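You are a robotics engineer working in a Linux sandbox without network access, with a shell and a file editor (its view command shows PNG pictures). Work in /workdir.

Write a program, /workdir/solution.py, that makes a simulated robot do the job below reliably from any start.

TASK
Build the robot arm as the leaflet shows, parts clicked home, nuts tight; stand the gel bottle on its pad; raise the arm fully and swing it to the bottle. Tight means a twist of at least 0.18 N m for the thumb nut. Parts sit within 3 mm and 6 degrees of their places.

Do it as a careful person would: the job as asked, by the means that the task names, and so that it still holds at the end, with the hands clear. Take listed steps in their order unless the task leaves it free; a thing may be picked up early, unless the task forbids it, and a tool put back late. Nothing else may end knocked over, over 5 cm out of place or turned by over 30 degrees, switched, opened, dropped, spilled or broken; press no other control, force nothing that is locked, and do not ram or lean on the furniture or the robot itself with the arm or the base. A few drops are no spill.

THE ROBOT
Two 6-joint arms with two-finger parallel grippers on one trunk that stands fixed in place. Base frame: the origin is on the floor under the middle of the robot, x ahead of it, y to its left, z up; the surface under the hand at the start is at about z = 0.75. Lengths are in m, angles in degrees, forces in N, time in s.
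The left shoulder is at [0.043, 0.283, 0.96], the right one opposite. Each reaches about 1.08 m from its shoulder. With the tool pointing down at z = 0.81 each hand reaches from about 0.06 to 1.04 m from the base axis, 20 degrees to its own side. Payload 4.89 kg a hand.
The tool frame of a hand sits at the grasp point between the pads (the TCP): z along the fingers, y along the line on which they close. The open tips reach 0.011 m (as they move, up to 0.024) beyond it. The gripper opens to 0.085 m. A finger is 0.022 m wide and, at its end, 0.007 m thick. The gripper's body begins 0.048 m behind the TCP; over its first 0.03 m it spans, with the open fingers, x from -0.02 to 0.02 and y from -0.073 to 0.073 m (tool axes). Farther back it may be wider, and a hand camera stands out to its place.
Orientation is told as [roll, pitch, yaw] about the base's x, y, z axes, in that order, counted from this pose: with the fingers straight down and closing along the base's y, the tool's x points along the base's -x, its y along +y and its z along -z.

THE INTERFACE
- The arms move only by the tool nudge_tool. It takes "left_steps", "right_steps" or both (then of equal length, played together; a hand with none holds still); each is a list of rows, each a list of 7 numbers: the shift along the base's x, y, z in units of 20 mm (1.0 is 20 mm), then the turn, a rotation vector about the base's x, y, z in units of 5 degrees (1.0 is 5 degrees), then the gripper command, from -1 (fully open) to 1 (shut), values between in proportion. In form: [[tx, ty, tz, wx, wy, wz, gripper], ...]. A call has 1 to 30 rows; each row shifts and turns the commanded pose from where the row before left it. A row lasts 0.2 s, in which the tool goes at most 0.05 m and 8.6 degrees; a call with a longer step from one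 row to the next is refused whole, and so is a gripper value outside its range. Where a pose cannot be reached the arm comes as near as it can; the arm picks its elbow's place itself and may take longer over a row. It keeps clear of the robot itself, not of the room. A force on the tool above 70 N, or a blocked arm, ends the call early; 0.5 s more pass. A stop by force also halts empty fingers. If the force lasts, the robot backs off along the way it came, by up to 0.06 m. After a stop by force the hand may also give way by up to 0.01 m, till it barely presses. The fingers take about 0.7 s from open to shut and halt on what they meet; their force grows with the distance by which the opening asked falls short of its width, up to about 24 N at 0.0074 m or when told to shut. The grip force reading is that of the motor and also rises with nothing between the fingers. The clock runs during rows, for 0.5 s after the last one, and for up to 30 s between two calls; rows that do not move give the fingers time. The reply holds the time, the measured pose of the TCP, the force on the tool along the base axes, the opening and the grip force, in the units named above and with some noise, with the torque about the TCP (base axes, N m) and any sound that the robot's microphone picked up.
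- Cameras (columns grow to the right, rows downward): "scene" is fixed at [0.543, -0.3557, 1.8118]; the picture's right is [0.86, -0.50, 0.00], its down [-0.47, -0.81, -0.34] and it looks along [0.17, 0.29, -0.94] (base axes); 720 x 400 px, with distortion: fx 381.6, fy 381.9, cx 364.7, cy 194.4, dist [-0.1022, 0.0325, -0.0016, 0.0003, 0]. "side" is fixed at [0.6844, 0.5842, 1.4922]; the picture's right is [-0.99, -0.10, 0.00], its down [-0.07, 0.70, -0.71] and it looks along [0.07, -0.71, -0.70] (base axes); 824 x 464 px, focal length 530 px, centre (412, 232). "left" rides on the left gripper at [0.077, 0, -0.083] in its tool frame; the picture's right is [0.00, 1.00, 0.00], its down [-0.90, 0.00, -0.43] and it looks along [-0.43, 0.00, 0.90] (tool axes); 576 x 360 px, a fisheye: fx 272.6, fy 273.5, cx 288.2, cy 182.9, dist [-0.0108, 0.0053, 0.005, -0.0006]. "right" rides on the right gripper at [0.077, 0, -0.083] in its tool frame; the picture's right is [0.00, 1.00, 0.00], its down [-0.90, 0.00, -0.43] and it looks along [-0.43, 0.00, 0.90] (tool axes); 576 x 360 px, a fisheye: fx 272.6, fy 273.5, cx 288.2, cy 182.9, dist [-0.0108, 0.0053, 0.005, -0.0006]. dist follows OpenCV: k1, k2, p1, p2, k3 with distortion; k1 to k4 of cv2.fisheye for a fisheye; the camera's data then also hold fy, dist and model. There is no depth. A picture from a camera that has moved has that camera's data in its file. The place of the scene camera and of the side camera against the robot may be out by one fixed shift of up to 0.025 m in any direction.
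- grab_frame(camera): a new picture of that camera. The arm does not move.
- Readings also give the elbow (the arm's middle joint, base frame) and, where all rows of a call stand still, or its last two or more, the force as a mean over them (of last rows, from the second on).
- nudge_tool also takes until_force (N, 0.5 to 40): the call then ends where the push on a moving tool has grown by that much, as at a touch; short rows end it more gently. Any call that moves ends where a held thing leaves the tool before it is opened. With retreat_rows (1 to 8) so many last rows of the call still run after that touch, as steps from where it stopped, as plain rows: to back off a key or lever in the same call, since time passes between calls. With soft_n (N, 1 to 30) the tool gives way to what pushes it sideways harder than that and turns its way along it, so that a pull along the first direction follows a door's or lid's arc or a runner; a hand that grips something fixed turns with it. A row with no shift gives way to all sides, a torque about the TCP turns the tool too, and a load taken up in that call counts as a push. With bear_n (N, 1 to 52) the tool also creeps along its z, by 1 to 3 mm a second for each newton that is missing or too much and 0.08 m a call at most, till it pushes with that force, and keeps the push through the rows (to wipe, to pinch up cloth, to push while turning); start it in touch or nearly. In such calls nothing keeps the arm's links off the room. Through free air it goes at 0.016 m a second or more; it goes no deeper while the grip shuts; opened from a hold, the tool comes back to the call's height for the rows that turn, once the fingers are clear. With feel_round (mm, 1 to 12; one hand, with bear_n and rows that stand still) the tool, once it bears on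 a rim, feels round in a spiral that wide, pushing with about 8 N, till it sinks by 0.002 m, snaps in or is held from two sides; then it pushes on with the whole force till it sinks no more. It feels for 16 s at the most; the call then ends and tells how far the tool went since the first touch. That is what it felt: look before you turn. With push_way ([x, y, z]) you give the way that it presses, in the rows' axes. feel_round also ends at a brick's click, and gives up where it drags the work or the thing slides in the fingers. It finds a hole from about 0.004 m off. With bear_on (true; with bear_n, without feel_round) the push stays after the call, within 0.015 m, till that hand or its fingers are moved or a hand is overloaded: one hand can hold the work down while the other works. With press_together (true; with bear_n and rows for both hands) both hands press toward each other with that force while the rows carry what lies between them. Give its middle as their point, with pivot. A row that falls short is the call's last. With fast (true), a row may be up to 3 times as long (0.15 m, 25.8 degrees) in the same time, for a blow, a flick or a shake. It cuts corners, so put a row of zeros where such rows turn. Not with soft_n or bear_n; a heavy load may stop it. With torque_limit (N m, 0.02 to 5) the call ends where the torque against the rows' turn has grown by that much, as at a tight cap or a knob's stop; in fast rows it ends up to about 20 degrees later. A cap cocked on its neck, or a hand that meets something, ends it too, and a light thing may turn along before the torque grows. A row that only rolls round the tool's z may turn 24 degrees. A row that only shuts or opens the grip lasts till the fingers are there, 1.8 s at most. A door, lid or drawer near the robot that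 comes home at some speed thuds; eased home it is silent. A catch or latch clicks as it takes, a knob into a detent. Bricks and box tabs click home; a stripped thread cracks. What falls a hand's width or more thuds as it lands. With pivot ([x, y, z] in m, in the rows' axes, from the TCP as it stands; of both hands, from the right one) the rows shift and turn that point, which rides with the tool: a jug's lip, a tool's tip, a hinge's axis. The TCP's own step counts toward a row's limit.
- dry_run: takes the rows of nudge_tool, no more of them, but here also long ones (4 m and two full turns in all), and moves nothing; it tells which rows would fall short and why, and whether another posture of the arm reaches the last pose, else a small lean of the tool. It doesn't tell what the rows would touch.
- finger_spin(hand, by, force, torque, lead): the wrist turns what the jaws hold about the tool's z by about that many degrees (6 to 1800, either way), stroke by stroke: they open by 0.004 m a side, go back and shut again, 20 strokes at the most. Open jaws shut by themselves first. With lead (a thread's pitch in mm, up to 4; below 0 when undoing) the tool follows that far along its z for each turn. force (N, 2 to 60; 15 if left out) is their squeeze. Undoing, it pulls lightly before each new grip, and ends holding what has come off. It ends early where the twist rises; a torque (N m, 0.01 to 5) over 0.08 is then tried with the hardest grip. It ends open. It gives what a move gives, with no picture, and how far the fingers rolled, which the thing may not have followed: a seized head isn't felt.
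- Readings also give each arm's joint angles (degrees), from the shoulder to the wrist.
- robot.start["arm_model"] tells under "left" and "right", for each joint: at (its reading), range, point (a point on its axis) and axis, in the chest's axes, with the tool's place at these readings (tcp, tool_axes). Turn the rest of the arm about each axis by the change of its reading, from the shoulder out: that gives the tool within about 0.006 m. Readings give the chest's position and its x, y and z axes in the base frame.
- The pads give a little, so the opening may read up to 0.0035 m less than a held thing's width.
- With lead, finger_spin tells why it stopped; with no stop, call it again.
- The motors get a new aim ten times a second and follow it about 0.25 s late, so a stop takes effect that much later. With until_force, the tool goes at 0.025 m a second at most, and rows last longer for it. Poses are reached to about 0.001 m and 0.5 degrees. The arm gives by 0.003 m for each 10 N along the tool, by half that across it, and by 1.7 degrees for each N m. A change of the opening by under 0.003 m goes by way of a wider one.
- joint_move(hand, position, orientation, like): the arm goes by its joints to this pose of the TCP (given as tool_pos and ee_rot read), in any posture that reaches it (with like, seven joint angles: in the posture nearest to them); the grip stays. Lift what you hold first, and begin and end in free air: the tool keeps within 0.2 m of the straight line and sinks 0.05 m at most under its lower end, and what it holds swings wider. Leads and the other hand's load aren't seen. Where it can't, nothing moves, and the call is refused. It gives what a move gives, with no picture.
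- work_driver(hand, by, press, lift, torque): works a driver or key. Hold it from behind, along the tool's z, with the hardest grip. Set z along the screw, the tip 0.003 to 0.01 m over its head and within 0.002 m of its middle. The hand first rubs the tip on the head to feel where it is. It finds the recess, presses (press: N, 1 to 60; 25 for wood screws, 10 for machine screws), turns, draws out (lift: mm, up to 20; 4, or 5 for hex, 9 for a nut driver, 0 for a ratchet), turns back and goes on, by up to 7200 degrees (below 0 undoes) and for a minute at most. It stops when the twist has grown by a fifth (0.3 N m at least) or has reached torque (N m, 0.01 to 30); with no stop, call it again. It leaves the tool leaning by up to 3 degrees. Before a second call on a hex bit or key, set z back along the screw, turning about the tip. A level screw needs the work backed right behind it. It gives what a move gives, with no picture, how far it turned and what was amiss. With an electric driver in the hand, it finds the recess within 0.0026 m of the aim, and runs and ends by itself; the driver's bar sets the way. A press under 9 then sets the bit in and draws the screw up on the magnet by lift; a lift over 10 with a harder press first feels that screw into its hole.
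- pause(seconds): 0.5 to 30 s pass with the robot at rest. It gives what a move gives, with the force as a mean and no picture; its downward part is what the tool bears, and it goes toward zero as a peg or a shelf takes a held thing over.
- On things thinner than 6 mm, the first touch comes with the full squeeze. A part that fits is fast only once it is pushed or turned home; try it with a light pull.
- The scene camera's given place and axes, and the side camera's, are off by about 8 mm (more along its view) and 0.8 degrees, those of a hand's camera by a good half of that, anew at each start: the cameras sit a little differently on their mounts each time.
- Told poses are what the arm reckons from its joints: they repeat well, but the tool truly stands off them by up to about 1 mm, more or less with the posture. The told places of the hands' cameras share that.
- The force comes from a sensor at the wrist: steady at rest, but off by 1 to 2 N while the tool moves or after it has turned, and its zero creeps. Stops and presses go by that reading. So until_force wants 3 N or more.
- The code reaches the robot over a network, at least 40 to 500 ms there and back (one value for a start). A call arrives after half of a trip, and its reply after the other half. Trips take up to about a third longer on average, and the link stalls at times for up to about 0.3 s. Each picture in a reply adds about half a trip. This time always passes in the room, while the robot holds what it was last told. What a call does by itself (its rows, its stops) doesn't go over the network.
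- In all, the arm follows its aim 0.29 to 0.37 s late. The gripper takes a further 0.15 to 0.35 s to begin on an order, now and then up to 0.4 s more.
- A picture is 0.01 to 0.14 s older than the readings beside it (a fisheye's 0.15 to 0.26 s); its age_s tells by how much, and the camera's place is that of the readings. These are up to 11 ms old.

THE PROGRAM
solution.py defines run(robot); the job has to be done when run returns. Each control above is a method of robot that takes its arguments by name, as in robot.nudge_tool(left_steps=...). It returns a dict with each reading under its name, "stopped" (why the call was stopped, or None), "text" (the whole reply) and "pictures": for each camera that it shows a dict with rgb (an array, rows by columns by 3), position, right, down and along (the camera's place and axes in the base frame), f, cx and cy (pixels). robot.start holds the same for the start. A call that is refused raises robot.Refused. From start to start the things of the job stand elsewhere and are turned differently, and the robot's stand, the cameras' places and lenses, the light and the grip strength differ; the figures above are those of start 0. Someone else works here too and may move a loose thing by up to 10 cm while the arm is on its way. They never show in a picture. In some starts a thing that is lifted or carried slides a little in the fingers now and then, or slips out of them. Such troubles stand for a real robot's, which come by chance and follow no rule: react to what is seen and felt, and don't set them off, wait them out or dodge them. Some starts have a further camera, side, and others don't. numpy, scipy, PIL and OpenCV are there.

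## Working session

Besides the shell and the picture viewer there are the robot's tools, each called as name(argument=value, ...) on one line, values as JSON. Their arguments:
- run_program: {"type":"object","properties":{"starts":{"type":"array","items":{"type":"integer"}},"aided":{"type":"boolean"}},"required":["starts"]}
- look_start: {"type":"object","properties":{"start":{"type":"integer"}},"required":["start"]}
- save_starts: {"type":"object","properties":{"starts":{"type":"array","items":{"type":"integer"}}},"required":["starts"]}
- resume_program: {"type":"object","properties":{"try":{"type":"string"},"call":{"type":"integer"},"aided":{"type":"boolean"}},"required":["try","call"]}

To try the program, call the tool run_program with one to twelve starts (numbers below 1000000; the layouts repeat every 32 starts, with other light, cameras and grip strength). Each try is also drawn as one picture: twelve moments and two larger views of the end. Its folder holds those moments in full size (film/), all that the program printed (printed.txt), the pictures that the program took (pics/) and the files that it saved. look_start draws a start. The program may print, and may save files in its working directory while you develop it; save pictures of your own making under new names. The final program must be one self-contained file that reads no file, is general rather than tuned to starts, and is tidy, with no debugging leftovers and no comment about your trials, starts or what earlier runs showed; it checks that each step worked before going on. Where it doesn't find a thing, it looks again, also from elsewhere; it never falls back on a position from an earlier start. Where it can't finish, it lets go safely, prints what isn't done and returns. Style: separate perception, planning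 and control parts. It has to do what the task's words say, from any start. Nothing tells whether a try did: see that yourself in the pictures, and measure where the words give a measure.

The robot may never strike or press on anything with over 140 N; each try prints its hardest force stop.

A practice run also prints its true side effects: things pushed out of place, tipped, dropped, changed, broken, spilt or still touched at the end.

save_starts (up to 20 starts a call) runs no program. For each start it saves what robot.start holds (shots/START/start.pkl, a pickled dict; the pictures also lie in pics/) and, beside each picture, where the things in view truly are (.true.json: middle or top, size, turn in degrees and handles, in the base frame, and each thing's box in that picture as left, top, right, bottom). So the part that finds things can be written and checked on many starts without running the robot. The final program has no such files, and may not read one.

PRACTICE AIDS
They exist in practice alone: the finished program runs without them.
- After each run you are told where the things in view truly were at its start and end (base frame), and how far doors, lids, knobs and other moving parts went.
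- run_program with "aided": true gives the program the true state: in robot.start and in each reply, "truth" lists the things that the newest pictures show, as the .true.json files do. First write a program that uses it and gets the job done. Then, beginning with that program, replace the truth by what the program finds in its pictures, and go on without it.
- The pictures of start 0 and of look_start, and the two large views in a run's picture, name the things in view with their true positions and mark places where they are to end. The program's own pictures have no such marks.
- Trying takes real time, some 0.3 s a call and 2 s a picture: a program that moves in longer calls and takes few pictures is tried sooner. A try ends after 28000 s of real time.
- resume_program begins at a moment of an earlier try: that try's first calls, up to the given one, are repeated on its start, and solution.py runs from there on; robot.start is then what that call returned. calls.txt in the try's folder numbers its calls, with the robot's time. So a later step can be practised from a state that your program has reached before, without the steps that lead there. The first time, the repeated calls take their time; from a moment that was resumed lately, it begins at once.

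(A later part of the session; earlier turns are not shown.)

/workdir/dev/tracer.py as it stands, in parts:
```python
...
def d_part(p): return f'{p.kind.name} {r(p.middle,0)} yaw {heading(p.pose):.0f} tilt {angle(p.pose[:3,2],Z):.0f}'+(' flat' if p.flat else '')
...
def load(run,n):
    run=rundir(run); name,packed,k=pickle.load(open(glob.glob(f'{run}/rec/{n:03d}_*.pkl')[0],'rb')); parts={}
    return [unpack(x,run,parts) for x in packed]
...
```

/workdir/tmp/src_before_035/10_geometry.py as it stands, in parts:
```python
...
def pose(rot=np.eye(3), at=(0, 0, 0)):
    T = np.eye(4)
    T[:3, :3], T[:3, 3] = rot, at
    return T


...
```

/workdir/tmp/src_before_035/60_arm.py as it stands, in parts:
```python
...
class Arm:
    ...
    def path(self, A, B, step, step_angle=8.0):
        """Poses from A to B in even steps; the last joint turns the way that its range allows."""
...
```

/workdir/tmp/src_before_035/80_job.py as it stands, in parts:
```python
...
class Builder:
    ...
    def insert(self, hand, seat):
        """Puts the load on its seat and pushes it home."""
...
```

```bash
cd /workdir && cat src/65_routes.py src/70_control.py src/55_terrain.py; cat dev/tracer.py
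```

```text
# --------------------------------------------------------------------------------------
# Planning: ways through the air, and places to look from
# --------------------------------------------------------------------------------------

def hand_hull(gap):
    return np.vstack(hand_points(min(85, 5 * round(gap / 5 + 0.5))))


def headroom(arm, poses, hull, terrain):
    """How far the hand, with these points in its frame, and the wrist are above everything."""
    poses = np.asarray(poses)
    return np.minimum(terrain.clearance(terrain.everything, carried(poses, hull)),
                      terrain.clearance(terrain.everything, arm.wrist_points(poses)))


def lifted(T, height):
    return shift(0, 0, height) @ T


def hover_over(arm, T, hull, terrain):
    """The pose on the way out from the grasp T at which the hand is above everything."""
    poses = np.array([shift(way_out(T) * distance) @ T for distance in range(20, 160, 5)])
    clear = headroom(arm, poses, hull, terrain) > 5
    return arm.drawn_in(poses[np.argmax(clear) if clear.any() else -1], 0)


def route(arm, A, B, hull, terrain, margin):
    """Waypoints from A to B: up, across at a height that clears everything, and down."""
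    level = max(A[2, 3], B[2, 3])
    ends = [lifted(T, level - T[2, 3]) for T in (A, B)]
    lowest = headroom(arm, ends[:1] + arm.path(*ends, 10), hull, terrain).min()
    return [arm.drawn_in(lifted(T, max(margin - lowest, 0)), 0) for T in ends] + [B]


def widest_opening(T, width, terrain, most):
    """The widest opening, up to so much more than the width, that the fingers have room for."""
    for play in (20, 16, 13, 10):
        opening = min(width + play, 85)
        ends, rest = (carried(T, points) for points in hand_points(opening))
        if play <= most and min(terrain.clearance(terrain.wide, rest),
                                *(terrain.clearance(terrain.tight, ends + aside * T[:3, 1])
                                  for aside in (-1.5, 0, 1.5))) > 0:
            return opening
    return width + PLAY


def viewpoints(arm, shape, T, screens, terrain, now, distance):
    """Up to two poses of the tool that show the posed shape well and from different sides."""
    target = apply(T, shape.middle)
    points = apply(T, shape.patches[::3, :3])
    options = []
    for bearing, slant in itertools.product(range(0, 360, 30), (15, 32, 46)):
        ways = np.array([arm.look_pose(target, distance + more, bearing, slant)
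                         for more in (0, 20, 45, 75, 110, 160)])
        fine = (arm.slack(ways) > 8) & (headroom(arm, ways, hand_hull(85), terrain) > 15)
        if not fine.any():
            continue
        tool = ways[np.argmax(fine)]
        eye = (tool @ HAND_CAMERA)[:3, 3]
        hidden = np.zeros(len(points), bool)
        for screen, S, _ in screens:
            if np.linalg.norm(apply(S, screen.middle) - target) < screen.radius + shape.radius + 90:
                hidden |= screen.hides(apply(inv(S), points), apply(inv(S), eye), -1)
        sight = unit(eye - target)
        broadside = np.linalg.norm(np.cross(sight, Z)) ** 2 - (sight @ T[:3, 0]) ** 2
        worth = (0.5 * broadside + 0.6 * min(sight @ T[:3, 2], 0.5) - 1.5 * hidden.mean()
                 - np.linalg.norm(eye - target) / 200 - abs(slant - 35) / 150
                 - abs(arm.roll(tool)) / 1000)
        options.append((worth, sight, tool))
    if len(options) < 2:
        return [tool for _, _, tool in options]
    first = max(options, key=lambda o: o[0])
    second = max(options, key=lambda o: o[0] + min(angle(o[1], first[1]), 65) / 50)
    return sorted((first[2], second[2]), key=lambda tool: abs(arm.roll(tool) - arm.roll(now)))


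def plan_arm_move(arms, world, raised, swung):
    """The arm and the grasp, in the upper arm's frame, to bring the kit's arm to these angles."""
    holds = [(-18, 56)] + [(40, 66)] * (not world.vacancies(NUT))
    grasps = np.array([shift(x, LINE, z + 4) @ turn(Y, pitch) @ shift(0, 0, tip_reach(28) - 4)
                       @ turn(Z, flip) @ DOWN for (x, z), pitch, flip
                       in itertools.product(holds, range(-30, 31, 6), (0, 180))])
    costs = np.tile(np.abs(grasps[:, 0, 2]) * 2 - grasps[:, 0, 3] / 60, (len(arms), 1))
    now = world.raised, world.swung
    for angles in (raised, swung), (raised, now[1]), now:
        world.move(world.base, *angles)
        terrain, tools = Terrain(world), world.base @ arm_pose(*angles) @ grasps
        costs += np.minimum(_crowding(tools, 32, terrain), 100) / 3
        for row, arm in zip(costs, arms):
            slack = np.minimum(arm.slack(tools), arm.slack(shift(0, 0, 30) @ tools) + 5)
            row += 0.05 * np.maximum(30 - slack, 0) + 3 * np.maximum(3 - slack, 0)
            row += (np.abs(arm.roll(tools)) / 160) ** 6
    arm, grasp = np.unravel_index(np.argmin(costs), costs.shape)
    return arms[arm], grasps[grasp]


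# --------------------------------------------------------------------------------------
# Control: the hands
# --------------------------------------------------------------------------------------

class Setback(Exception):
    """A step didn't work out; it may be tried again."""


class Hand:
    """One hand: its latest readings, what it holds, and the calls that move it.

    The pose is kept in step with the hand's camera, and moves count from the last aim.
    The load is a part that lay at the pose origin and has the pose held in the tool's frame.
    """

    def __init__(self, robot, side):
        self.robot, self.side = robot, side
        self.arm = Arm(robot.start, side)
        self.camera = Camera()
        self.opening = 85.0
        self.sounds = ""
        self.bias = np.zeros(3)
        self.load = self.held = self.origin = self.dropped = None
        self.read(robot.start)

    def read(self, reply, aim=None):
        def value(name):
            return np.array(reply[f"{self.side}_{name}"], float)

        rot = Rotation.from_euler("xyz", value("ee_rot"), degrees=True).as_matrix()
        self.arrive(pose(rot, value("tool_pos") * 1000 + self.bias) @ DOWN)
        self.gap = float(value("finger_gap")) * 1000
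        self.force = value("ft_force")
        self.stopped = reply["stopped"] or ""
        self.sounds += " ".join(line for line in reply["text"].splitlines() if "heard" in line)
        if aim is not None and not self.stopped and "out of reach" not in reply["text"]:
            self.aim = aim

    def arrive(self, T):
        self.pose = self.aim = T
        if self.load:
            self.load.pose = T @ self.held

    def rows(self, poses):
        grip = 1 - 2 * self.opening / 85
        return [[*((B[:3, 3] - A[:3, 3]) / 20), *(rotvec(B @ inv(A)) / 5), grip]
                for A, B in zip([self.aim, *poses], poses)]

    def follow(self, poses, rest=0, **options):
        """Goes through the poses, one a row. False if the robot ended the move early."""
        poses = poses + [poses[-1] if poses else self.aim] * rest
        for first in range(0, len(poses), 30):
            some = poses[first:first + 30]
            rows = np.array(self.rows(some)).tolist()
            self.read(self.robot.nudge_tool(**{f"{self.side}_steps": rows}, **options),
                      None if "bear_n" in options else some[-1])
            if self.load and ("left the tool" in self.stopped or self.gap < 3):
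                self.load, self.dropped = None, self.load
                raise Setback(f"the {self.dropped.kind.name} slipped out of the fingers")
            if self.stopped:
                return False
        return True

    def way(self, goals, step):
        poses = [self.aim]
        for goal in goals:
            poses += self.arm.path(poses[-1], goal, step)
        return poses[1:]

    def move(self, *goals, step=30.0, rest=2):
        """A move through free air."""
        if not self.follow(self.way(goals, step), rest):
            raise Setback(self.stopped)

    def carry(self, *goals):
        """A move with the load. One that can slide far and drag goes in short, felt legs."""
        x, _, z = apply(self.held, self.load.kind.shape.patches[:, :3]).T
        if tip_reach(self.gap) - z[np.abs(x) < 11].min(initial=20) < 30:
            self.move(*goals, rest=0)
            return
        poses, gap = self.way(goals, 15), self.gap
        for first in range(0, len(poses), 2):
            if not self.follow(poses[first:first + 2], until_force=5) or abs(self.gap - gap) > 1:
                raise Setback(f"the {self.load.kind.name} has slid or met something")

    def feel(self, *goals, force, step=4.0):
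        """A slow move that ends at a touch. True if it touched."""
        return not self.follow(self.way(goals, step), 2, until_force=force)

    def press(self, force, way, **options):
        return self.follow([], 4, bear_n=force, push_way=[float(v) for v in way], **options)

    def grip(self, opening):
        self.opening = opening
        self.follow([], 3)

    def spin(self, degrees, torque):
        """Turns a nut clockwise, stroke by stroke. True if the twist rose to that torque."""
        self.load = None
        self.read(self.robot.finger_spin(hand=self.side, by=degrees, force=15, torque=torque,
                                         lead=THREAD_PITCH))
        self.opening = self.gap
        return "torque" in self.stopped

    def look(self):
        picture = self.robot.grab_frame(camera=self.side)["pictures"][self.side]
        view = View(picture, self.camera, self.gap)
        self.bias = self.bias + (view.tool - self.pose)[:3, 3]
        self.arrive(view.tool)
        return view

    def hull(self):
        """Points on the hand and on what it holds, in the tool's frame."""
        points = hand_hull(max(self.gap, self.opening))
        if self.load:
            points = np.vstack([points, apply(self.held, self.load.kind.shape.patches[:, :3])])
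        return points


def move_together(hands, goals):
    ways = [hand.way([goal], 40) for hand, goal in zip(hands, goals)]
    count = max(len(way) for way in ways) + 2
    rows = [np.array(h.rows(way + way[-1:] * (count - len(way)))) for h, way in zip(hands, ways)]
    for first in range(0, count, 30):
        reply = hands[0].robot.nudge_tool(**{f"{hand.side}_steps": r[first:first + 30].tolist()
                                             for hand, r in zip(hands, rows)})
        for hand in hands:
            hand.read(reply)


# --------------------------------------------------------------------------------------
# Planning: what is in the way
# --------------------------------------------------------------------------------------

class Terrain:
    """The heights of the room on a 1 mm grid: known things tightly and widely, and clutter."""

    ORIGIN = np.array([WORKSPACE[0][0], WORKSPACE[1][0]], np.float32)

    def __init__(self, world, but=()):
        self.clutter = np.kron(world.clutter, np.ones((5, 5), np.float32))
        self.tight = np.full(self.clutter.shape, TABLE + 0.8, np.float32)
        for shape, T in world.things(but) + [(BOARD, world.board)]:
            for solid in shape.solids:
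                self._stamp(solid, T)
        self.wide = cv2.dilate(self.tight, cv2.getStructuringElement(cv2.MORPH_ELLIPSE, (11, 11)))
        self.everything = cv2.dilate(np.maximum(self.wide, self.clutter), np.ones((13, 13)))

    def _stamp(self, solid, T, grown=0.8):
        corners = apply(T, solid.corners)[:, :2] - self.ORIGIN
        low = np.clip(corners.min(0) - 2, 0, self.tight.shape).astype(int)
        high = np.clip(corners.max(0) + 3, 0, self.tight.shape).astype(int)
        normals = solid.planes[:, :3] @ T[:3, :3].T
        offsets = solid.planes[:, 3] + normals @ (T[:3, 3] - [*self.ORIGIN, 0]) + grown
        x, y = np.ogrid[low[0]:high[0], low[1]:high[1]]
        top, bottom = np.inf, -np.inf
        for (nx, ny, nz), offset in zip(normals, offsets):
            z = (offset - nx * x - ny * y) / (nz if abs(nz) > 1e-5 else 1e-5)
            if nz < -1e-5:
                bottom = np.maximum(bottom, z)
            else:
                top = np.minimum(top, z)
        window = self.tight[low[0]:high[0], low[1]:high[1]]
        window[:] = np.maximum(window, np.where(top >= bottom, top, 0))

    def under(self, heights, points):
        cells = np.rint(points[..., :2] - self.ORIGIN).astype(int)
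        return heights[np.clip(cells[..., 0], 0, heights.shape[0] - 1),
                       np.clip(cells[..., 1], 0, heights.shape[1] - 1)]

    def clearance(self, heights, points):
        """How far the lowest of each row of points is above these heights."""
        return (points[..., 2] - self.under(heights, points)).min(-1)


def carried(poses, points):
    """The points under each of the poses."""
    poses = np.asarray(poses, np.float32)
    return np.float32(points) @ poses[..., :3, :3].swapaxes(-1, -2) + poses[..., None, :3, 3]
"""dev wrapper: runs src with logging to log.txt and pickles of perception calls"""
import sys; sys.path.insert(0,'/workdir/dev')
import lib, copy, traceback, os
from lib import *
LOG=None; T0=time.time(); STATE=dict(tool=np.eye(4),calls=0,truth={},n=0,pic=0)
def log(*a):
    print(f'{STATE["calls"]:3d}',*a,file=LOG,flush=True)
def r(v,k=1): return '['+' '.join(f'{x+0:g}' for x in np.round(np.asarray(v,float),k))+']'
def pack(x):
    if isinstance(x,View): return ('view',dict(pic=x.pic,mount=x.camera.mount,cast=x.camera.cast,tool=x.tool,gap=x.gap,num=x.num))
    if isinstance(x,Part): return ('part',dict(kind=LEAFLET.index(x.kind),pose=x.pose.copy(),flat=x.flat,seat=x.seat,id=id(x)))
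    if isinstance(x,Kind): return ('kind',LEAFLET.index(x))
    if isinstance(x,World): return ('world',dict(base=x.base,board=x.board,raised=x.raised,swung=x.swung,parts=[pack(p) for p in x.parts],clutter=None if x.clutter is None else (x.clutter-750).astype(np.uint8)))
    if isinstance(x,list): return ('list',[pack(v) for v in x])
    if isinstance(x,Arm): return ('arm',dict(x.__dict__))
    return ('raw',x)
def record(name,describe):
    f=getattr(lib,name)
    def g(*a,**k):
        STATE['n']+=1; n=STATE['n']; packed=[pack(x) for x in a]
        pickle.dump((name,packed,k),open(f'rec/{n:03d}_{name}.pkl','wb'))
        before=[copy.copy(x) if isinstance(x,(Part,World)) else x for x in a]
        t=time.process_time(); out=f(*a,**k)
        log(f'#{n} {name}',describe(out,a,before),f'{time.process_time()-t:.0f}s' if time.process_time()-t>2 else '')
        return out
    setattr(lib,name,g)
def d_part(p): return f'{p.kind.name} {r(p.middle,0)} yaw {heading(p.pose):.0f} tilt {angle(p.pose[:3,2],Z):.0f}'+(' flat' if p.flat else '')
def d_plan(t,a,b):
    if t is None: return 'NONE'
    A,B=t.start@t.grasp,t.goal@t.grasp
    return f'{t.arm.side} w{t.width:.0f} lean {angle(A[:3,2],-Z):.0f}/{angle(B[:3,2],-Z):.0f} cost {t.cost:.1f} slack {t.arm.slack(A):.0f}/{t.arm.slack(B):.0f}'+(' seat '+r(t.seat[:3,3],0) if t.seat is not None else ' STOP '+r(t.goal[:3,3],0))
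def d_base(o,a,b):
    return f'{o} {r(untwist(inv(b[0].base)@a[0].base)[[0,1,2,5]])} joints {a[0].raised:.1f} {a[0].swung:.1f}'
class Proxy:
    def __init__(self,robot): self.r=robot; self.start=robot.start; self.Refused=robot.Refused
    def __getattr__(self,name):
        def f(**k):
            try: o=getattr(self.r,name)(**k)
            except self.r.Refused as e: log('REFUSED',name,e); raise
            STATE['calls']+=1
            extra=[l for l in o['text'].split('\n') if 'out of reach' in l or 'heard' in l or 'rolled' in l]
            if (o['stopped'] and 'force on the tool changed' not in o['stopped']) or extra: log('   !',(o['stopped'] or '')[:90],' | '.join(extra)[:170])
            if 'clock' in o: STATE['reply']=o
            return o
        return f
def install():
    vi=View.__init__
    def init(self,picture,camera,gap):
        vi(self,picture,camera,gap); STATE['pic']+=1; self.num=STATE['calls']; self.gap=gap
        self.pic={k:v for k,v in picture.items() if k!='rgb'}; self.pic['rgb']=f'rec/p{self.num}.png'; save(self.pic['rgb'],self.rgb)
    View.__init__=init
    record('examine',lambda o,a,b:f'{o} {d_part(a[0])} moved {np.linalg.norm(a[0].middle-b[0].middle):.1f} merit {a[0].merit:.2f}')
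    record('correction',lambda o,a,b:'NONE' if o is None else r(np.r_[apply(o,a[0].middle)-a[0].middle,rotvec(o)])+f' merit {STATE.get("merit",0):.2f}')
    record('fit_held',lambda o,a,b:'NONE' if o is None else r(np.r_[(apply(o,a[0].kind.shape.middle)-a[0].middle)@a[1].tool[:3,:3],rotvec(o@inv(a[0].pose))@a[1].tool[:3,:3]])+f' merit {STATE.get("merit",0):.2f}')
    record('vanished',lambda o,a,b:str([p.kind.name for p in o]))
    mo=lib.merit_of
    def merit_of(*a):
        STATE['merit']=mo(*a); return STATE['merit']
    lib.merit_of=merit_of
    record('track_base',d_base); record('read_joints',d_base)
    Rig.follow_base.__defaults__=(lib.track_base,)
    record('sight_seat',lambda o,a,b:r(untwist(inv(a[3].place(a[1]))@o)))
    record('misfit',lambda o,a,b:f'{o:.1f}')
    record('plan_transfer',d_plan)
    record('find_parts',lambda o,a,b:f'missing {[k.name for k in o]} '+'; '.join(f'{d_part(p)} {p.merit:.2f}' for p in a[2].parts[-(len(a[0])-len(o)):] if len(a[0])>len(o) and len(a[0])<13))
    cal=lib.calibrate
    def calibrate(c,v,b):
        o=cal(c,v,b); log('calibrate',r(untwist(c.mount),2),r(untwist(o.pose)),f'{o.support:.2f}'); return o
    lib.calibrate=calibrate
    def method(cls,name,before=None,after=None):
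        f=getattr(cls,name)
        def g(self,*a,**k):
            if before: before(self,*a,**k)
            o=f(self,*a,**k)
            if after: after(o,self,*a,**k)
            return o
        setattr(cls,name,g)
    def rel(h,T): return r(np.r_[(h.pose-T)[:3,3],rotvec(h.pose@inv(T))])
    def feel(o,h,*g,**k): log('   feel',o,rel(h,g[-1]),'F',r(h.force))
    def press(o,h,f,w,**k): log('   press',f,k or '',rel(h,STATE['tool']),'F',r(h.force))
    method(Hand,'feel',after=feel); method(Hand,'press',after=press)
    method(Hand,'spin',after=lambda o,h,*a,**k:log('   spin',o,r((h.pose-STATE['tool'])[:3,3]),'F',r(h.force),f'roll {h.arm.roll(h.pose):.0f}'))
    method(Hand,'carry',after=lambda o,h,*g:log(f'   carried gap {h.gap:.1f}'))
    method(Hand,'grip',after=lambda o,h,g:g==0 and log(f'   grip {h.gap:.1f}'))
    method(Builder,'push_home',before=lambda b,h,k,T:(STATE.update(tool=T),log('   above',rel(h,T))))
    method(Builder,'fit',before=lambda b,k:(log(f'=== {k.name} t={time.time()-T0:.0f} clock={STATE["reply"]["clock"]:.0f}'),snapshot(b)))
    method(Builder,'pose_arm',before=lambda b,*a:(log('=== pose_arm',a),snapshot(b)))
    def pr(*a):
        log('SAY',*a); print(STATE['calls'],*a)
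        if isinstance(a[-1],Exception) and not isinstance(a[-1],Setback): log(traceback.format_exc())
    lib.print=pr
def snapshot(b):
    pickle.dump(dict(world=pack(b.world),cams=[(h.camera.mount,h.camera.cast) for h in b.rig.hands],openings=[h.opening for h in b.rig.hands]),open(f'rec/state{STATE["calls"]}.pkl','wb'))
def unpack(x,run,parts):
    t,v=x
    if t=='view':
        pic=dict(v['pic']); pic['rgb']=cv2.imread(f'{run}/{pic["rgb"]}')[...,::-1].copy()
        w=View(pic,Camera(v['mount'],v['cast']),v['gap']); w.num=v['num']; return w
    if t=='part': return parts.setdefault(v['id'],Part(LEAFLET[v['kind']],v['pose'],v['flat'],0,v['seat']))
    if t=='kind': return LEAFLET[v]
    if t=='world':
        w=World(v['base'],v['board']); w.raised,w.swung=v['raised'],v['swung']; w.parts=[unpack(p,run,parts) for p in v['parts']]
        w.clutter=None if v['clutter'] is None else v['clutter'].astype(np.float32)+750; return w
    if t=='list': return [unpack(p,run,parts) for p in v]
    if t=='arm': a=Arm.__new__(Arm); a.__dict__.update(v); return a
    return v
def rundir(run): return glob.glob(f'/workdir/runs/{run}*')[0]
def load(run,n):
    run=rundir(run); name,packed,k=pickle.load(open(glob.glob(f'{run}/rec/{n:03d}_*.pkl')[0],'rb')); parts={}
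    return [unpack(x,run,parts) for x in packed]
def inject(drops=(),base_at=None,seed=0):
    '''deliberate faults: drop these kinds once in transit; shift the belief of the base before this kind goes in'''
    rng=np.random.default_rng(seed); todo=[getattr(lib,k) for k in drops]; bo=Builder.bring_over; fo=Hand.follow; flag={}; base=[getattr(lib,k) for k in base_at or ()]
    def bring_over(b,hand,goal):
        k=hand.load.kind
        if k in todo and k is BOTTLE:
            todo.remove(k); hand.move(hand.arm.drawn_in(lifted(hand.pose,45)@turn(Y,35)),step=8); log('INJECT topple at',r(hand.load.middle,0))
            hand.opening=70; fo(hand,[],4); hand.opening=0; fo(hand,[],8)
        if k in todo: todo.remove(k); flag['drop']=1
        return bo(b,hand,goal)
    def follow(h,poses,rest=0,**o):
        if flag.pop('drop',0):
            k=min(len(poses)-1,8) if rng.random()<0.5 else int(rng.integers(1,max(len(poses),2))); fo(h,poses[:k]); log('INJECT drop at',r(h.load.middle,0))
            h.opening=min(85,h.gap+25); fo(h,[],4); h.opening=0; fo(h,[],8)
            log('INJECT failed to drop'); poses=poses[k:]
        return fo(h,poses,rest,**o)
    fit=Builder.fit
    def fit2(b,k):
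        if k in base:
            base.remove(k); w=b.world; log('INJECT base'); w.move(shift(*rng.uniform(-45,45,2),0)@w.base@turn(Z,rng.uniform(-20,20)),w.raised,w.swung)
        return fit(b,k)
    Builder.bring_over,Hand.follow,Builder.fit=bring_over,follow,fit2
def main(robot,resume=None,faults={}):
    global LOG
    os.makedirs('rec',exist_ok=True); LOG=open('log.txt','w'); install(); STATE['reply']=robot.start
    log('cwd',os.getcwd(),robot.start['right_tool_pos'] if 'right_tool_pos' in robot.start else '')
    for n,k in faults.items():
        if os.getcwd().endswith(f'start{n}') or n=='all': inject(**k)
    if resume:
        run,call=resume; st=pickle.load(open(f'{rundir(run)}/rec/state{call}.pkl','rb')); STATE['calls']=call
        init=Builder.__init__
        def later(b,robot):
            init(b,robot); b.rig.world=unpack(st['world'],None,{})
            for h,c,o in zip(b.rig.hands,st['cams'],st['openings']): h.camera.mount,h.camera.cast=c; h.opening=o
        Builder.__init__=later
    try: lib.run(Proxy(robot))
    except Exception: log(traceback.format_exc()); raise
    log(f'END t={time.time()-T0:.0f} cpu={time.process_time():.0f} mem={__import__("resource").getrusage(0).ru_maxrss//1024}')
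```

```bash
cd /workdir && cat runs/035_start65/printed.txt | tail -30; ls runs/035_start65/rec | head -50; cat > tmp/p65.py <<'E'
import sys; sys.path.insert(0,'/workdir/dev')
from tracer import *
a=load('035_start65',4)
part,views,world=a
print(part.pose.round(2))
for v in views: print(v.num, v.tool.round(2))
for p in world.parts: print(d_part(p))
print(world.board, world.base)
E
OMP_NUM_THREADS=1 python3 tmp/p65.py
```

```text
38 Setback: the cell isn't where it was
165 Setback: no loose cell is to be seen
197 Setback: no loose cell is to be seen
229 Setback: no loose cell is to be seen
261 Setback: no loose cell is to be seen
293 Setback: no loose cell is to be seen
325 Setback: no loose cell is to be seen
357 Setback: no loose cell is to be seen
389 Setback: no loose cell is to be seen
421 Setback: no loose cell is to be seen
453 Setback: no loose cell is to be seen
485 Setback: no loose cell is to be seen
517 Setback: no loose cell is to be seen
549 Setback: no loose cell is to be seen
581 Setback: no loose cell is to be seen
613 Setback: no loose cell is to be seen
645 Setback: no loose cell is to be seen
677 Setback: no loose cell is to be seen
709 Setback: no loose cell is to be seen
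741 Setback: no loose cell is to be seen
773 Setback: no loose cell is to be seen
775 Not done: fit a cell; fit the battery cover; fit the counterweight; fit the shoulder motor; fit the forearm; fit a thumb nut; fit the gripper block; fit the wrist motor; fit a jaw; fit the gel bottle; raise and swing the arm
001_find_parts.pkl
002_plan_transfer.pkl
003_plan_transfer.pkl
004_examine.pkl
005_track_base.pkl
006_find_parts.pkl
007_find_parts.pkl
008_find_parts.pkl
009_plan_transfer.pkl
010_examine.pkl
011_vanished.pkl
012_plan_transfer.pkl
013_correction.pkl
014_fit_held.pkl
015_track_base.pkl
016_sight_seat.pkl
017_track_base.pkl
018_misfit.pkl
019_find_parts.pkl
020_find_parts.pkl
021_find_parts.pkl
022_find_parts.pkl
023_find_parts.pkl
024_find_parts.pkl
025_find_parts.pkl
026_find_parts.pkl
027_find_parts.pkl
028_find_parts.pkl
029_find_parts.pkl
030_find_parts.pkl
031_find_parts.pkl
032_find_parts.pkl
033_find_parts.pkl
034_find_parts.pkl
035_find_parts.pkl
036_find_parts.pkl
037_find_parts.pkl
038_find_parts.pkl
p100.png
p101.png
p103.png
p104.png
p106.png
p107.png
p109.png
p11.png
p110.png
p113.png
p116.png
p118.png
[[ -0.91  -0.41   0.   600.56]
 [  0.41  -0.91  -0.   273.06]
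 [  0.     0.     1.   750.57]
 [  0.     0.     0.     1.  ]]
36 [[  0.44   0.87  -0.24 598.63]
 [  0.76  -0.5   -0.43 273.58]
 [ -0.49   0.    -0.87 829.46]
 [  0.     0.     0.     1.  ]]
38 [[ -0.43  -0.87   0.25 601.54]
 [ -0.75   0.5    0.43 274.14]
 [ -0.49  -0.    -0.87 829.49]
 [  0.     0.     0.     1.  ]]
cell [601 273 760] yaw 155 tilt 0 flat
forearm [581 -313 771] yaw -91 tilt 0 flat
cell [749 277 759] yaw 118 tilt 0 flat
jaw [625 -14 767] yaw -123 tilt 0 flat
battery cover [868 150 775] yaw -36 tilt 0 flat
jaw [580 144 767] yaw -67 tilt 90 flat
gripper block [710 103 773] yaw -122 tilt 1
shoulder motor [693 43 798] yaw 175 tilt 0 flat
thumb nut [576 208 767] yaw 126 tilt 0 flat
thumb nut [770 120 767] yaw 75 tilt 0 flat
gel bottle [784 -475 802] yaw -123 tilt 1
counterweight [679 260 765] yaw 117 tilt 24
wrist motor [751 25 779] yaw -154 tilt 0 flat
[[ -0.      1.      0.    722.031]
 [ -1.     -0.     -0.    -39.665]
 [ -0.     -0.      1.    750.165]
 [  0.      0.      0.      1.   ]] [[  -0.101    0.995   -0.001  797.07 ]
 [  -0.995   -0.101   -0.005 -198.828]
 [  -0.005    0.       1.     759.902]
 [   0.       0.       0.       1.   ]]
```

View /workdir/runs/035_start65/film/02_106s.png

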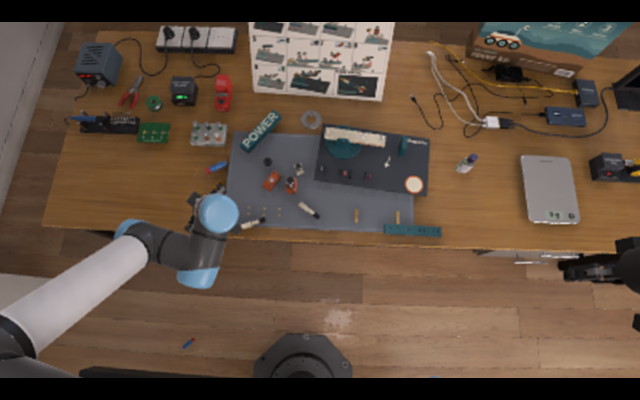

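View /workdir/runs/035_start65/film/01_46s.png

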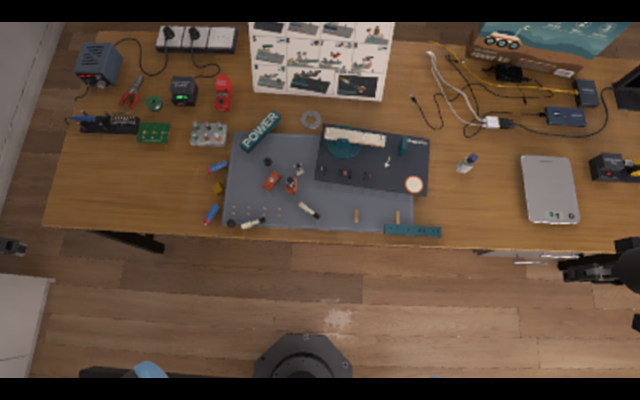

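```bash
cd /workdir && grep -h "examine" runs/0{26,27,28,29,30,35}_start*/log.txt | awk '{m=0;for(i=1;i<=NF;i++){if($i=="moved")m=$(i+1); if($i=="merit")q=$(i+1)}; if(m>4||q<0.62) print}' | cut -c1-150; grep -h examine runs/0{26,27,28,29,30,35}_start*/log.txt | wc -l
```

```text
185 #71 examine True thumb nut [696 64 768] yaw 158 tilt 0 flat moved 2.3 merit 0.61 
320 #132 examine True gel bottle [721 -572 801] yaw 140 tilt 0 flat moved 3.4 merit 0.61 
403 #156 examine True gel bottle [593 -554 801] yaw -112 tilt 0 flat moved 0.6 merit 0.57 
316 #130 examine True gel bottle [644 -497 803] yaw -78 tilt 2 moved 1.8 merit 0.52 
163 #54 examine False counterweight [810 23 769] yaw -98 tilt 0 flat moved 0.0 merit -0.35 
334 #131 examine False jaw [696 279 757] yaw -66 tilt 0 flat moved 0.0 merit -0.38 
308 #107 examine True wrist motor [738 0 773] yaw 76 tilt 109 moved 11.4 merit 0.90 
221 #84 examine True thumb nut [588 -136 767] yaw -64 tilt 0 flat moved 0.8 merit 0.58 
404 #158 examine True gel bottle [585 -528 801] yaw 143 tilt 0 flat moved 0.6 merit 0.61 
263 #104 examine True wrist motor [651 107 769] yaw -8 tilt 0 flat moved 1.2 merit 0.60 
 70 #21 examine True cell [732 235 769] yaw -65 tilt 0 flat moved 31.5 merit 0.91 
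371 #137 examine True gel bottle [674 -446 801] yaw 99 tilt 0 flat moved 0.7 merit 0.54 
380 #139 examine True jaw [720 -366 779] yaw -176 tilt 90 flat moved 1.1 merit 0.45 2s
395 #144 examine True jaw [810 -493 756] yaw 31 tilt 90 flat moved 20.8 merit 0.84 
 38 #4 examine False cell [601 273 760] yaw 155 tilt 0 flat moved 0.0 merit -0.35 
 62 #14 examine True cell [758 104 770] yaw 118 tilt 0 flat moved 41.7 merit 0.47 
 96 #23 examine True cell [768 85 770] yaw -61 tilt 0 flat moved 21.0 merit 0.86 
368
```

```bash
cd /workdir && cat src/47_world.py
```

```text
# --------------------------------------------------------------------------------------
# Perception: where everything lies
# --------------------------------------------------------------------------------------

@dataclass(eq=False)
class Part:
    kind: Kind
    pose: np.ndarray
    flat: bool = False
    merit: float = 0.0
    seat: np.ndarray = None

    @property
    def seated(self):
        return self.seat is not None

    @property
    def middle(self):
        return apply(self.pose, self.kind.shape.middle)


BENCH = (170, 440)
FOOTING = Shape(PLATE, 3.0, 12.0)
SWIVEL = Shape(TURNTABLE, 2.0, 12.0)
LEVER = Shape(UPPER_ARM, 2.0, 12.0)


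def _tiers(base, raised, swung):
    """The poses of the plate, the turntable and the upper arm."""
    return base, base @ swing_pose(swung), base @ arm_pose(raised, swung)


def _tier(seat):
    return int(np.searchsorted([TURNTABLE_TOP, ARM_TOP], seat[2, 3], "right"))


class World:
    """What is believed of the room. Parts with a seat ride on the base."""

    def __init__(self, base, board):
        self.base, self.board = base, board
        self.front = apply(board, BOARD.corners)[:, 0].min()
        self.raised = self.swung = 0.0
        self.parts, self.missed = [], []
        self.clutter = np.full(np.ptp(WORKSPACE, axis=1).astype(int) // 5, TABLE, np.float32)

    def mounted(self):
        """The base's pieces and the parts on it, as shapes with their seats."""
        pieces = [(FOOTING, 0, np.eye(4)), (SWIVEL, 1, np.eye(4)), (LEVER, 2, np.eye(4))]
        return pieces + [(p.kind.shape, _tier(p.seat), p.seat) for p in self.parts if p.seated]

    def landmarks(self):
        """All that stands on the plate, as one shape in the base's frame."""
        tiers = _tiers(np.eye(4), self.raised, self.swung)
        solids = [s.moved(tiers[tier] @ seat) for shape, tier, seat in self.mounted()
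                  for s in shape.solids]
        return Shape(solids[1:], 4.0, 9.0)

    def place(self, seat):
        return _tiers(self.base, self.raised, self.swung)[_tier(seat)] @ seat

    def move(self, base, raised, swung):
        self.base, self.raised, self.swung = base, raised, swung
        for part in self.parts:
            if part.seated:
                part.pose = self.place(part.seat)

    def add(self, part):
        """Takes in a part, and strikes out the clutter where it has been found to lie."""
        self.parts.append(part)
        cells = np.indices(self.clutter.shape).reshape(2, -1).T * 5 + np.array(WORKSPACE)[:, 0]
        points = apply(inv(part.pose), np.c_[cells, np.full(len(cells), part.middle[2])])
        self.clutter[part.kind.shape.distance(points).reshape(self.clutter.shape) < 18] = TABLE

    def remove(self, part):
        self.parts.remove(part)
        self.missed.append(part)

    def beyond_bench(self, points):
        """How far points lie outside the stretch of table on which the kit is laid out."""
        outside = np.abs(points - self.board[:3, 3])[..., :2] - BENCH
        return np.linalg.norm(np.maximum(outside, 0), axis=-1)

    def suspicion(self, part):
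        """What speaks against a find: it is far off, or its place has often proved empty."""
        misses = sum(p.kind is part.kind and np.linalg.norm(p.middle - part.middle) < 25
                     for p in self.missed)
        return min(0.0015 * self.beyond_bench(part.middle), 0.2) + 0.1 * max(misses - 1, 0)

    def vacancies(self, kind):
        taken = [p.seat[:3, 3] for p in self.parts if p.seated]
        return [s for s in kind.seats if not any(np.allclose(s[:3, 3], at) for at in taken)]

    def things(self, but=()):
        """Shapes with their poses."""
        pieces = zip((FOOTING, SWIVEL, LEVER), _tiers(self.base, self.raised, self.swung))
        return [*pieces, *((p.kind.shape, p.pose) for p in self.parts if p not in but)]

    def screens(self, but=()):
        return [(BOARD, self.board, -1.5), *((shape, T, 0.0) for shape, T in self.things(but))]

    def level(self, points):
        """The height of the table, the board or the base plate under these points."""
        points = np.atleast_2d(points)
        heights = np.full(len(points), TABLE)
        for solid, T in ((BOARD.solids[0], self.board), (PLATE[0], self.base)):
            over = np.all(np.abs(apply(inv(T), points)[:, :2]) < solid.outline.max(0), 1)
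            heights[over] = T[2, 3] + solid.high
        return heights

    def settled(self, kind, T):
        """The pose nearest to T in which a part of this kind lies flat on the ground."""
        T = kind.levelled(kind.unrolled(T))
        ground = self.level(apply(T, kind.shape.middle))[0]
        return shift(0, 0, ground - apply(T, kind.shape.corners)[:, 2].min()) @ T


@dataclass
class Sighting:
    pose: np.ndarray
    flat: bool
    weight: float
    merit: float


def merit_of(fit, matcher):
    """How well edges and paints bear a fit out: about 0.8 for the real thing."""
    return fit.support + 0.2 * min(matcher.agreement(fit.pose)[0], 1.2)


class Search:
    """The search for the pose of one loose part in a few pictures."""

    def __init__(self, kind, evidences, world, but=()):
        self.kind, self.world = kind, world
        self.matcher = Matcher(kind.shape, evidences)
        self.views, self.screens = [e.view for e in evidences], world.screens(but)

    def levelled(self, T):
        return self.world.settled(self.kind, T)

    def lies_flat(self, T):
        corners = self.kind.shape.corners
        return np.abs(apply(self.levelled(T), corners) - apply(T, corners))[:, 2].max() < 1.8

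    def fit(self, T, flat, reach=3.0):
        shape = self.kind.shape
        freedom = [3, 3, 0.6, 0.1, 0.1, 8] if flat else [3, 3, 3, 8, 8, 8]
        fit = fit_edges(shape, self.levelled(T) if flat else T, self.views, freedom, reach,
                        self.screens)
        weight = (fit.weight + 0.02 * self.matcher.paint_scores([fit.pose])[0]
                  + np.sqrt(fit.wanted) * (0.5 * flat - self._oddness(fit.pose)))
        return Sighting(self.kind.unrolled(fit.pose), flat, weight, merit_of(fit, self.matcher))

    def fits(self, T, reach=3.0):
        """The sightings that come of T if the part lies flat and if it leans on something."""
        return [self.fit(T, flat, reach) for flat in (True, False)]

    def _oddness(self, T):
        """More than naught for a pose that floats, is sunk into the ground or is upside down."""
        points = apply(T, self.kind.shape.patches[:, :3])
        gap = min(BOARD.distance(apply(inv(self.world.board), points)).min(),
                  (points[:, 2] - self.world.level(points)).min())
        return np.clip(0.25 * (abs(gap - 0.5) - 2), 0, 1.8) + 0.4 * (T[2, 2] < -0.7)

    def _leanings(self, T, leans):
        """T turned about its middle to all headings, and leaning every way by these angles."""
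        middle = shift(apply(T, self.kind.shape.middle))
        poses = [T @ turn(axis, a, self.kind.shape.middle) for axis in (X, Y, Z) for a in leans
                 if abs(T[2, :3] @ axis) < 0.7]
        turns = middle @ twists(np.outer(np.arange(0, 360, 10), np.eye(6)[5])) @ inv(middle)
        return (turns[:, None] @ np.array([T] * 3 + poses)).reshape(-1, 4, 4)

    def near(self, place, least=0.3):
        """The sightings near the place, for each way of lying whose paints agree so well."""
        matcher, shape = self.matcher, self.kind.shape
        ground = self.world.level(place)[0]
        sightings = []
        for down in self.kind.downs:
            T = self.kind.rest(down)
            perch = place[2] - apply(T, shape.solids[0].corners)[:, 2].mean()
            perched = ground > TABLE + BOARD_TOP + 5 and perch > ground + 20
            T = shift(0, 0, perch if perched else ground) @ T
            poses = matcher.placings(T, place, shape.solids[0].corners, 15)
            T = matcher.evolve(poses, matcher.paint_scores, 5, 4, keep=8, brood=6)
            if matcher.agreement(T)[0] > least:
                poses = self._leanings(T, (-45, -30, -15, 15, 30, 45))
                sightings += self.fits(matcher.evolve(poses, matcher.scores, 2.5, 8))
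                poses = self._leanings(self.levelled(T), ())
                sightings.append(self.fit(matcher.evolve(poses, matcher.scores, 2, 5, True), True))
        return sightings

    def best(self, sightings, turns):
        """The best of the sightings and of what comes of turning it about its body's middle."""
        best = max(sightings, key=lambda s: s.weight)
        T, body = best.pose, self.kind.solids[0].corners.mean(0) * Z
        for axis, degrees in turns if best.merit > 0.35 else ():
            best = max(best, *self.fits(T @ turn(axis, degrees, body)), key=lambda s: s.weight)
        return best


FLIPS = [(axis, 180) for axis in (X, Y, Z)]
TUMBLES = [(axis, a) for axis in (X, Y, Z) for a in (-90, -25, 25, 90)]


def candidates(kind, evidences, world, region, count, highest):
    """Parts of this kind as they may lie in the region."""
    spot = kind.shape.solids[0]
    middles = [apply(kind.rest(down), spot.corners)[:, 2].mean() for down in kind.downs[:2]]
    heights = [TABLE + z + rise for z in middles[:1 + (np.ptp(middles) > 20)]
               for rise in range(2, highest, 10)]
    for place in blobs(spot.paint, evidences, region, heights, 6, count):
        search = Search(kind, best_for(evidences, place, 4), world)
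        sightings = search.views and search.near(place)
        if sightings:
            best = search.best(sightings, FLIPS)
            part = Part(kind, best.pose, best.flat)
            part.merit = best.merit - world.suspicion(part)
            yield part


def overlap(a, b):
    """Whether two parts claim the same room."""
    inside = b.kind.shape.distance(apply(inv(b.pose) @ a.pose, a.kind.shape.patches[:, :3])) < 2
    return inside.mean() > 0.25


def find_parts(kinds, views, world, region=WORKSPACE, highest=25):
    """Adds to the world what it can find of these kinds; returns the kinds still missing."""
    missing = list(kinds)
    evidences = [Evidence(v, world.things()) for v in views]
    for count, least in ((3, 0.72), (8, 0.66), (16, 0.55)):
        found = [part for kind in dict.fromkeys(missing)
                 for part in candidates(kind, evidences, world, region, count, highest)]
        for part in sorted(found, key=lambda p: -p.merit * p.kind.shape.radius ** 0.1):
            if (part.merit > least and part.kind in missing
                    and not any(overlap(part, p) or overlap(p, part) for p in world.parts)):
                missing.remove(part.kind)
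                world.add(part)
                for evidence in evidences:
                    evidence.account_for(part.kind.shape, part.pose)
    return missing
```

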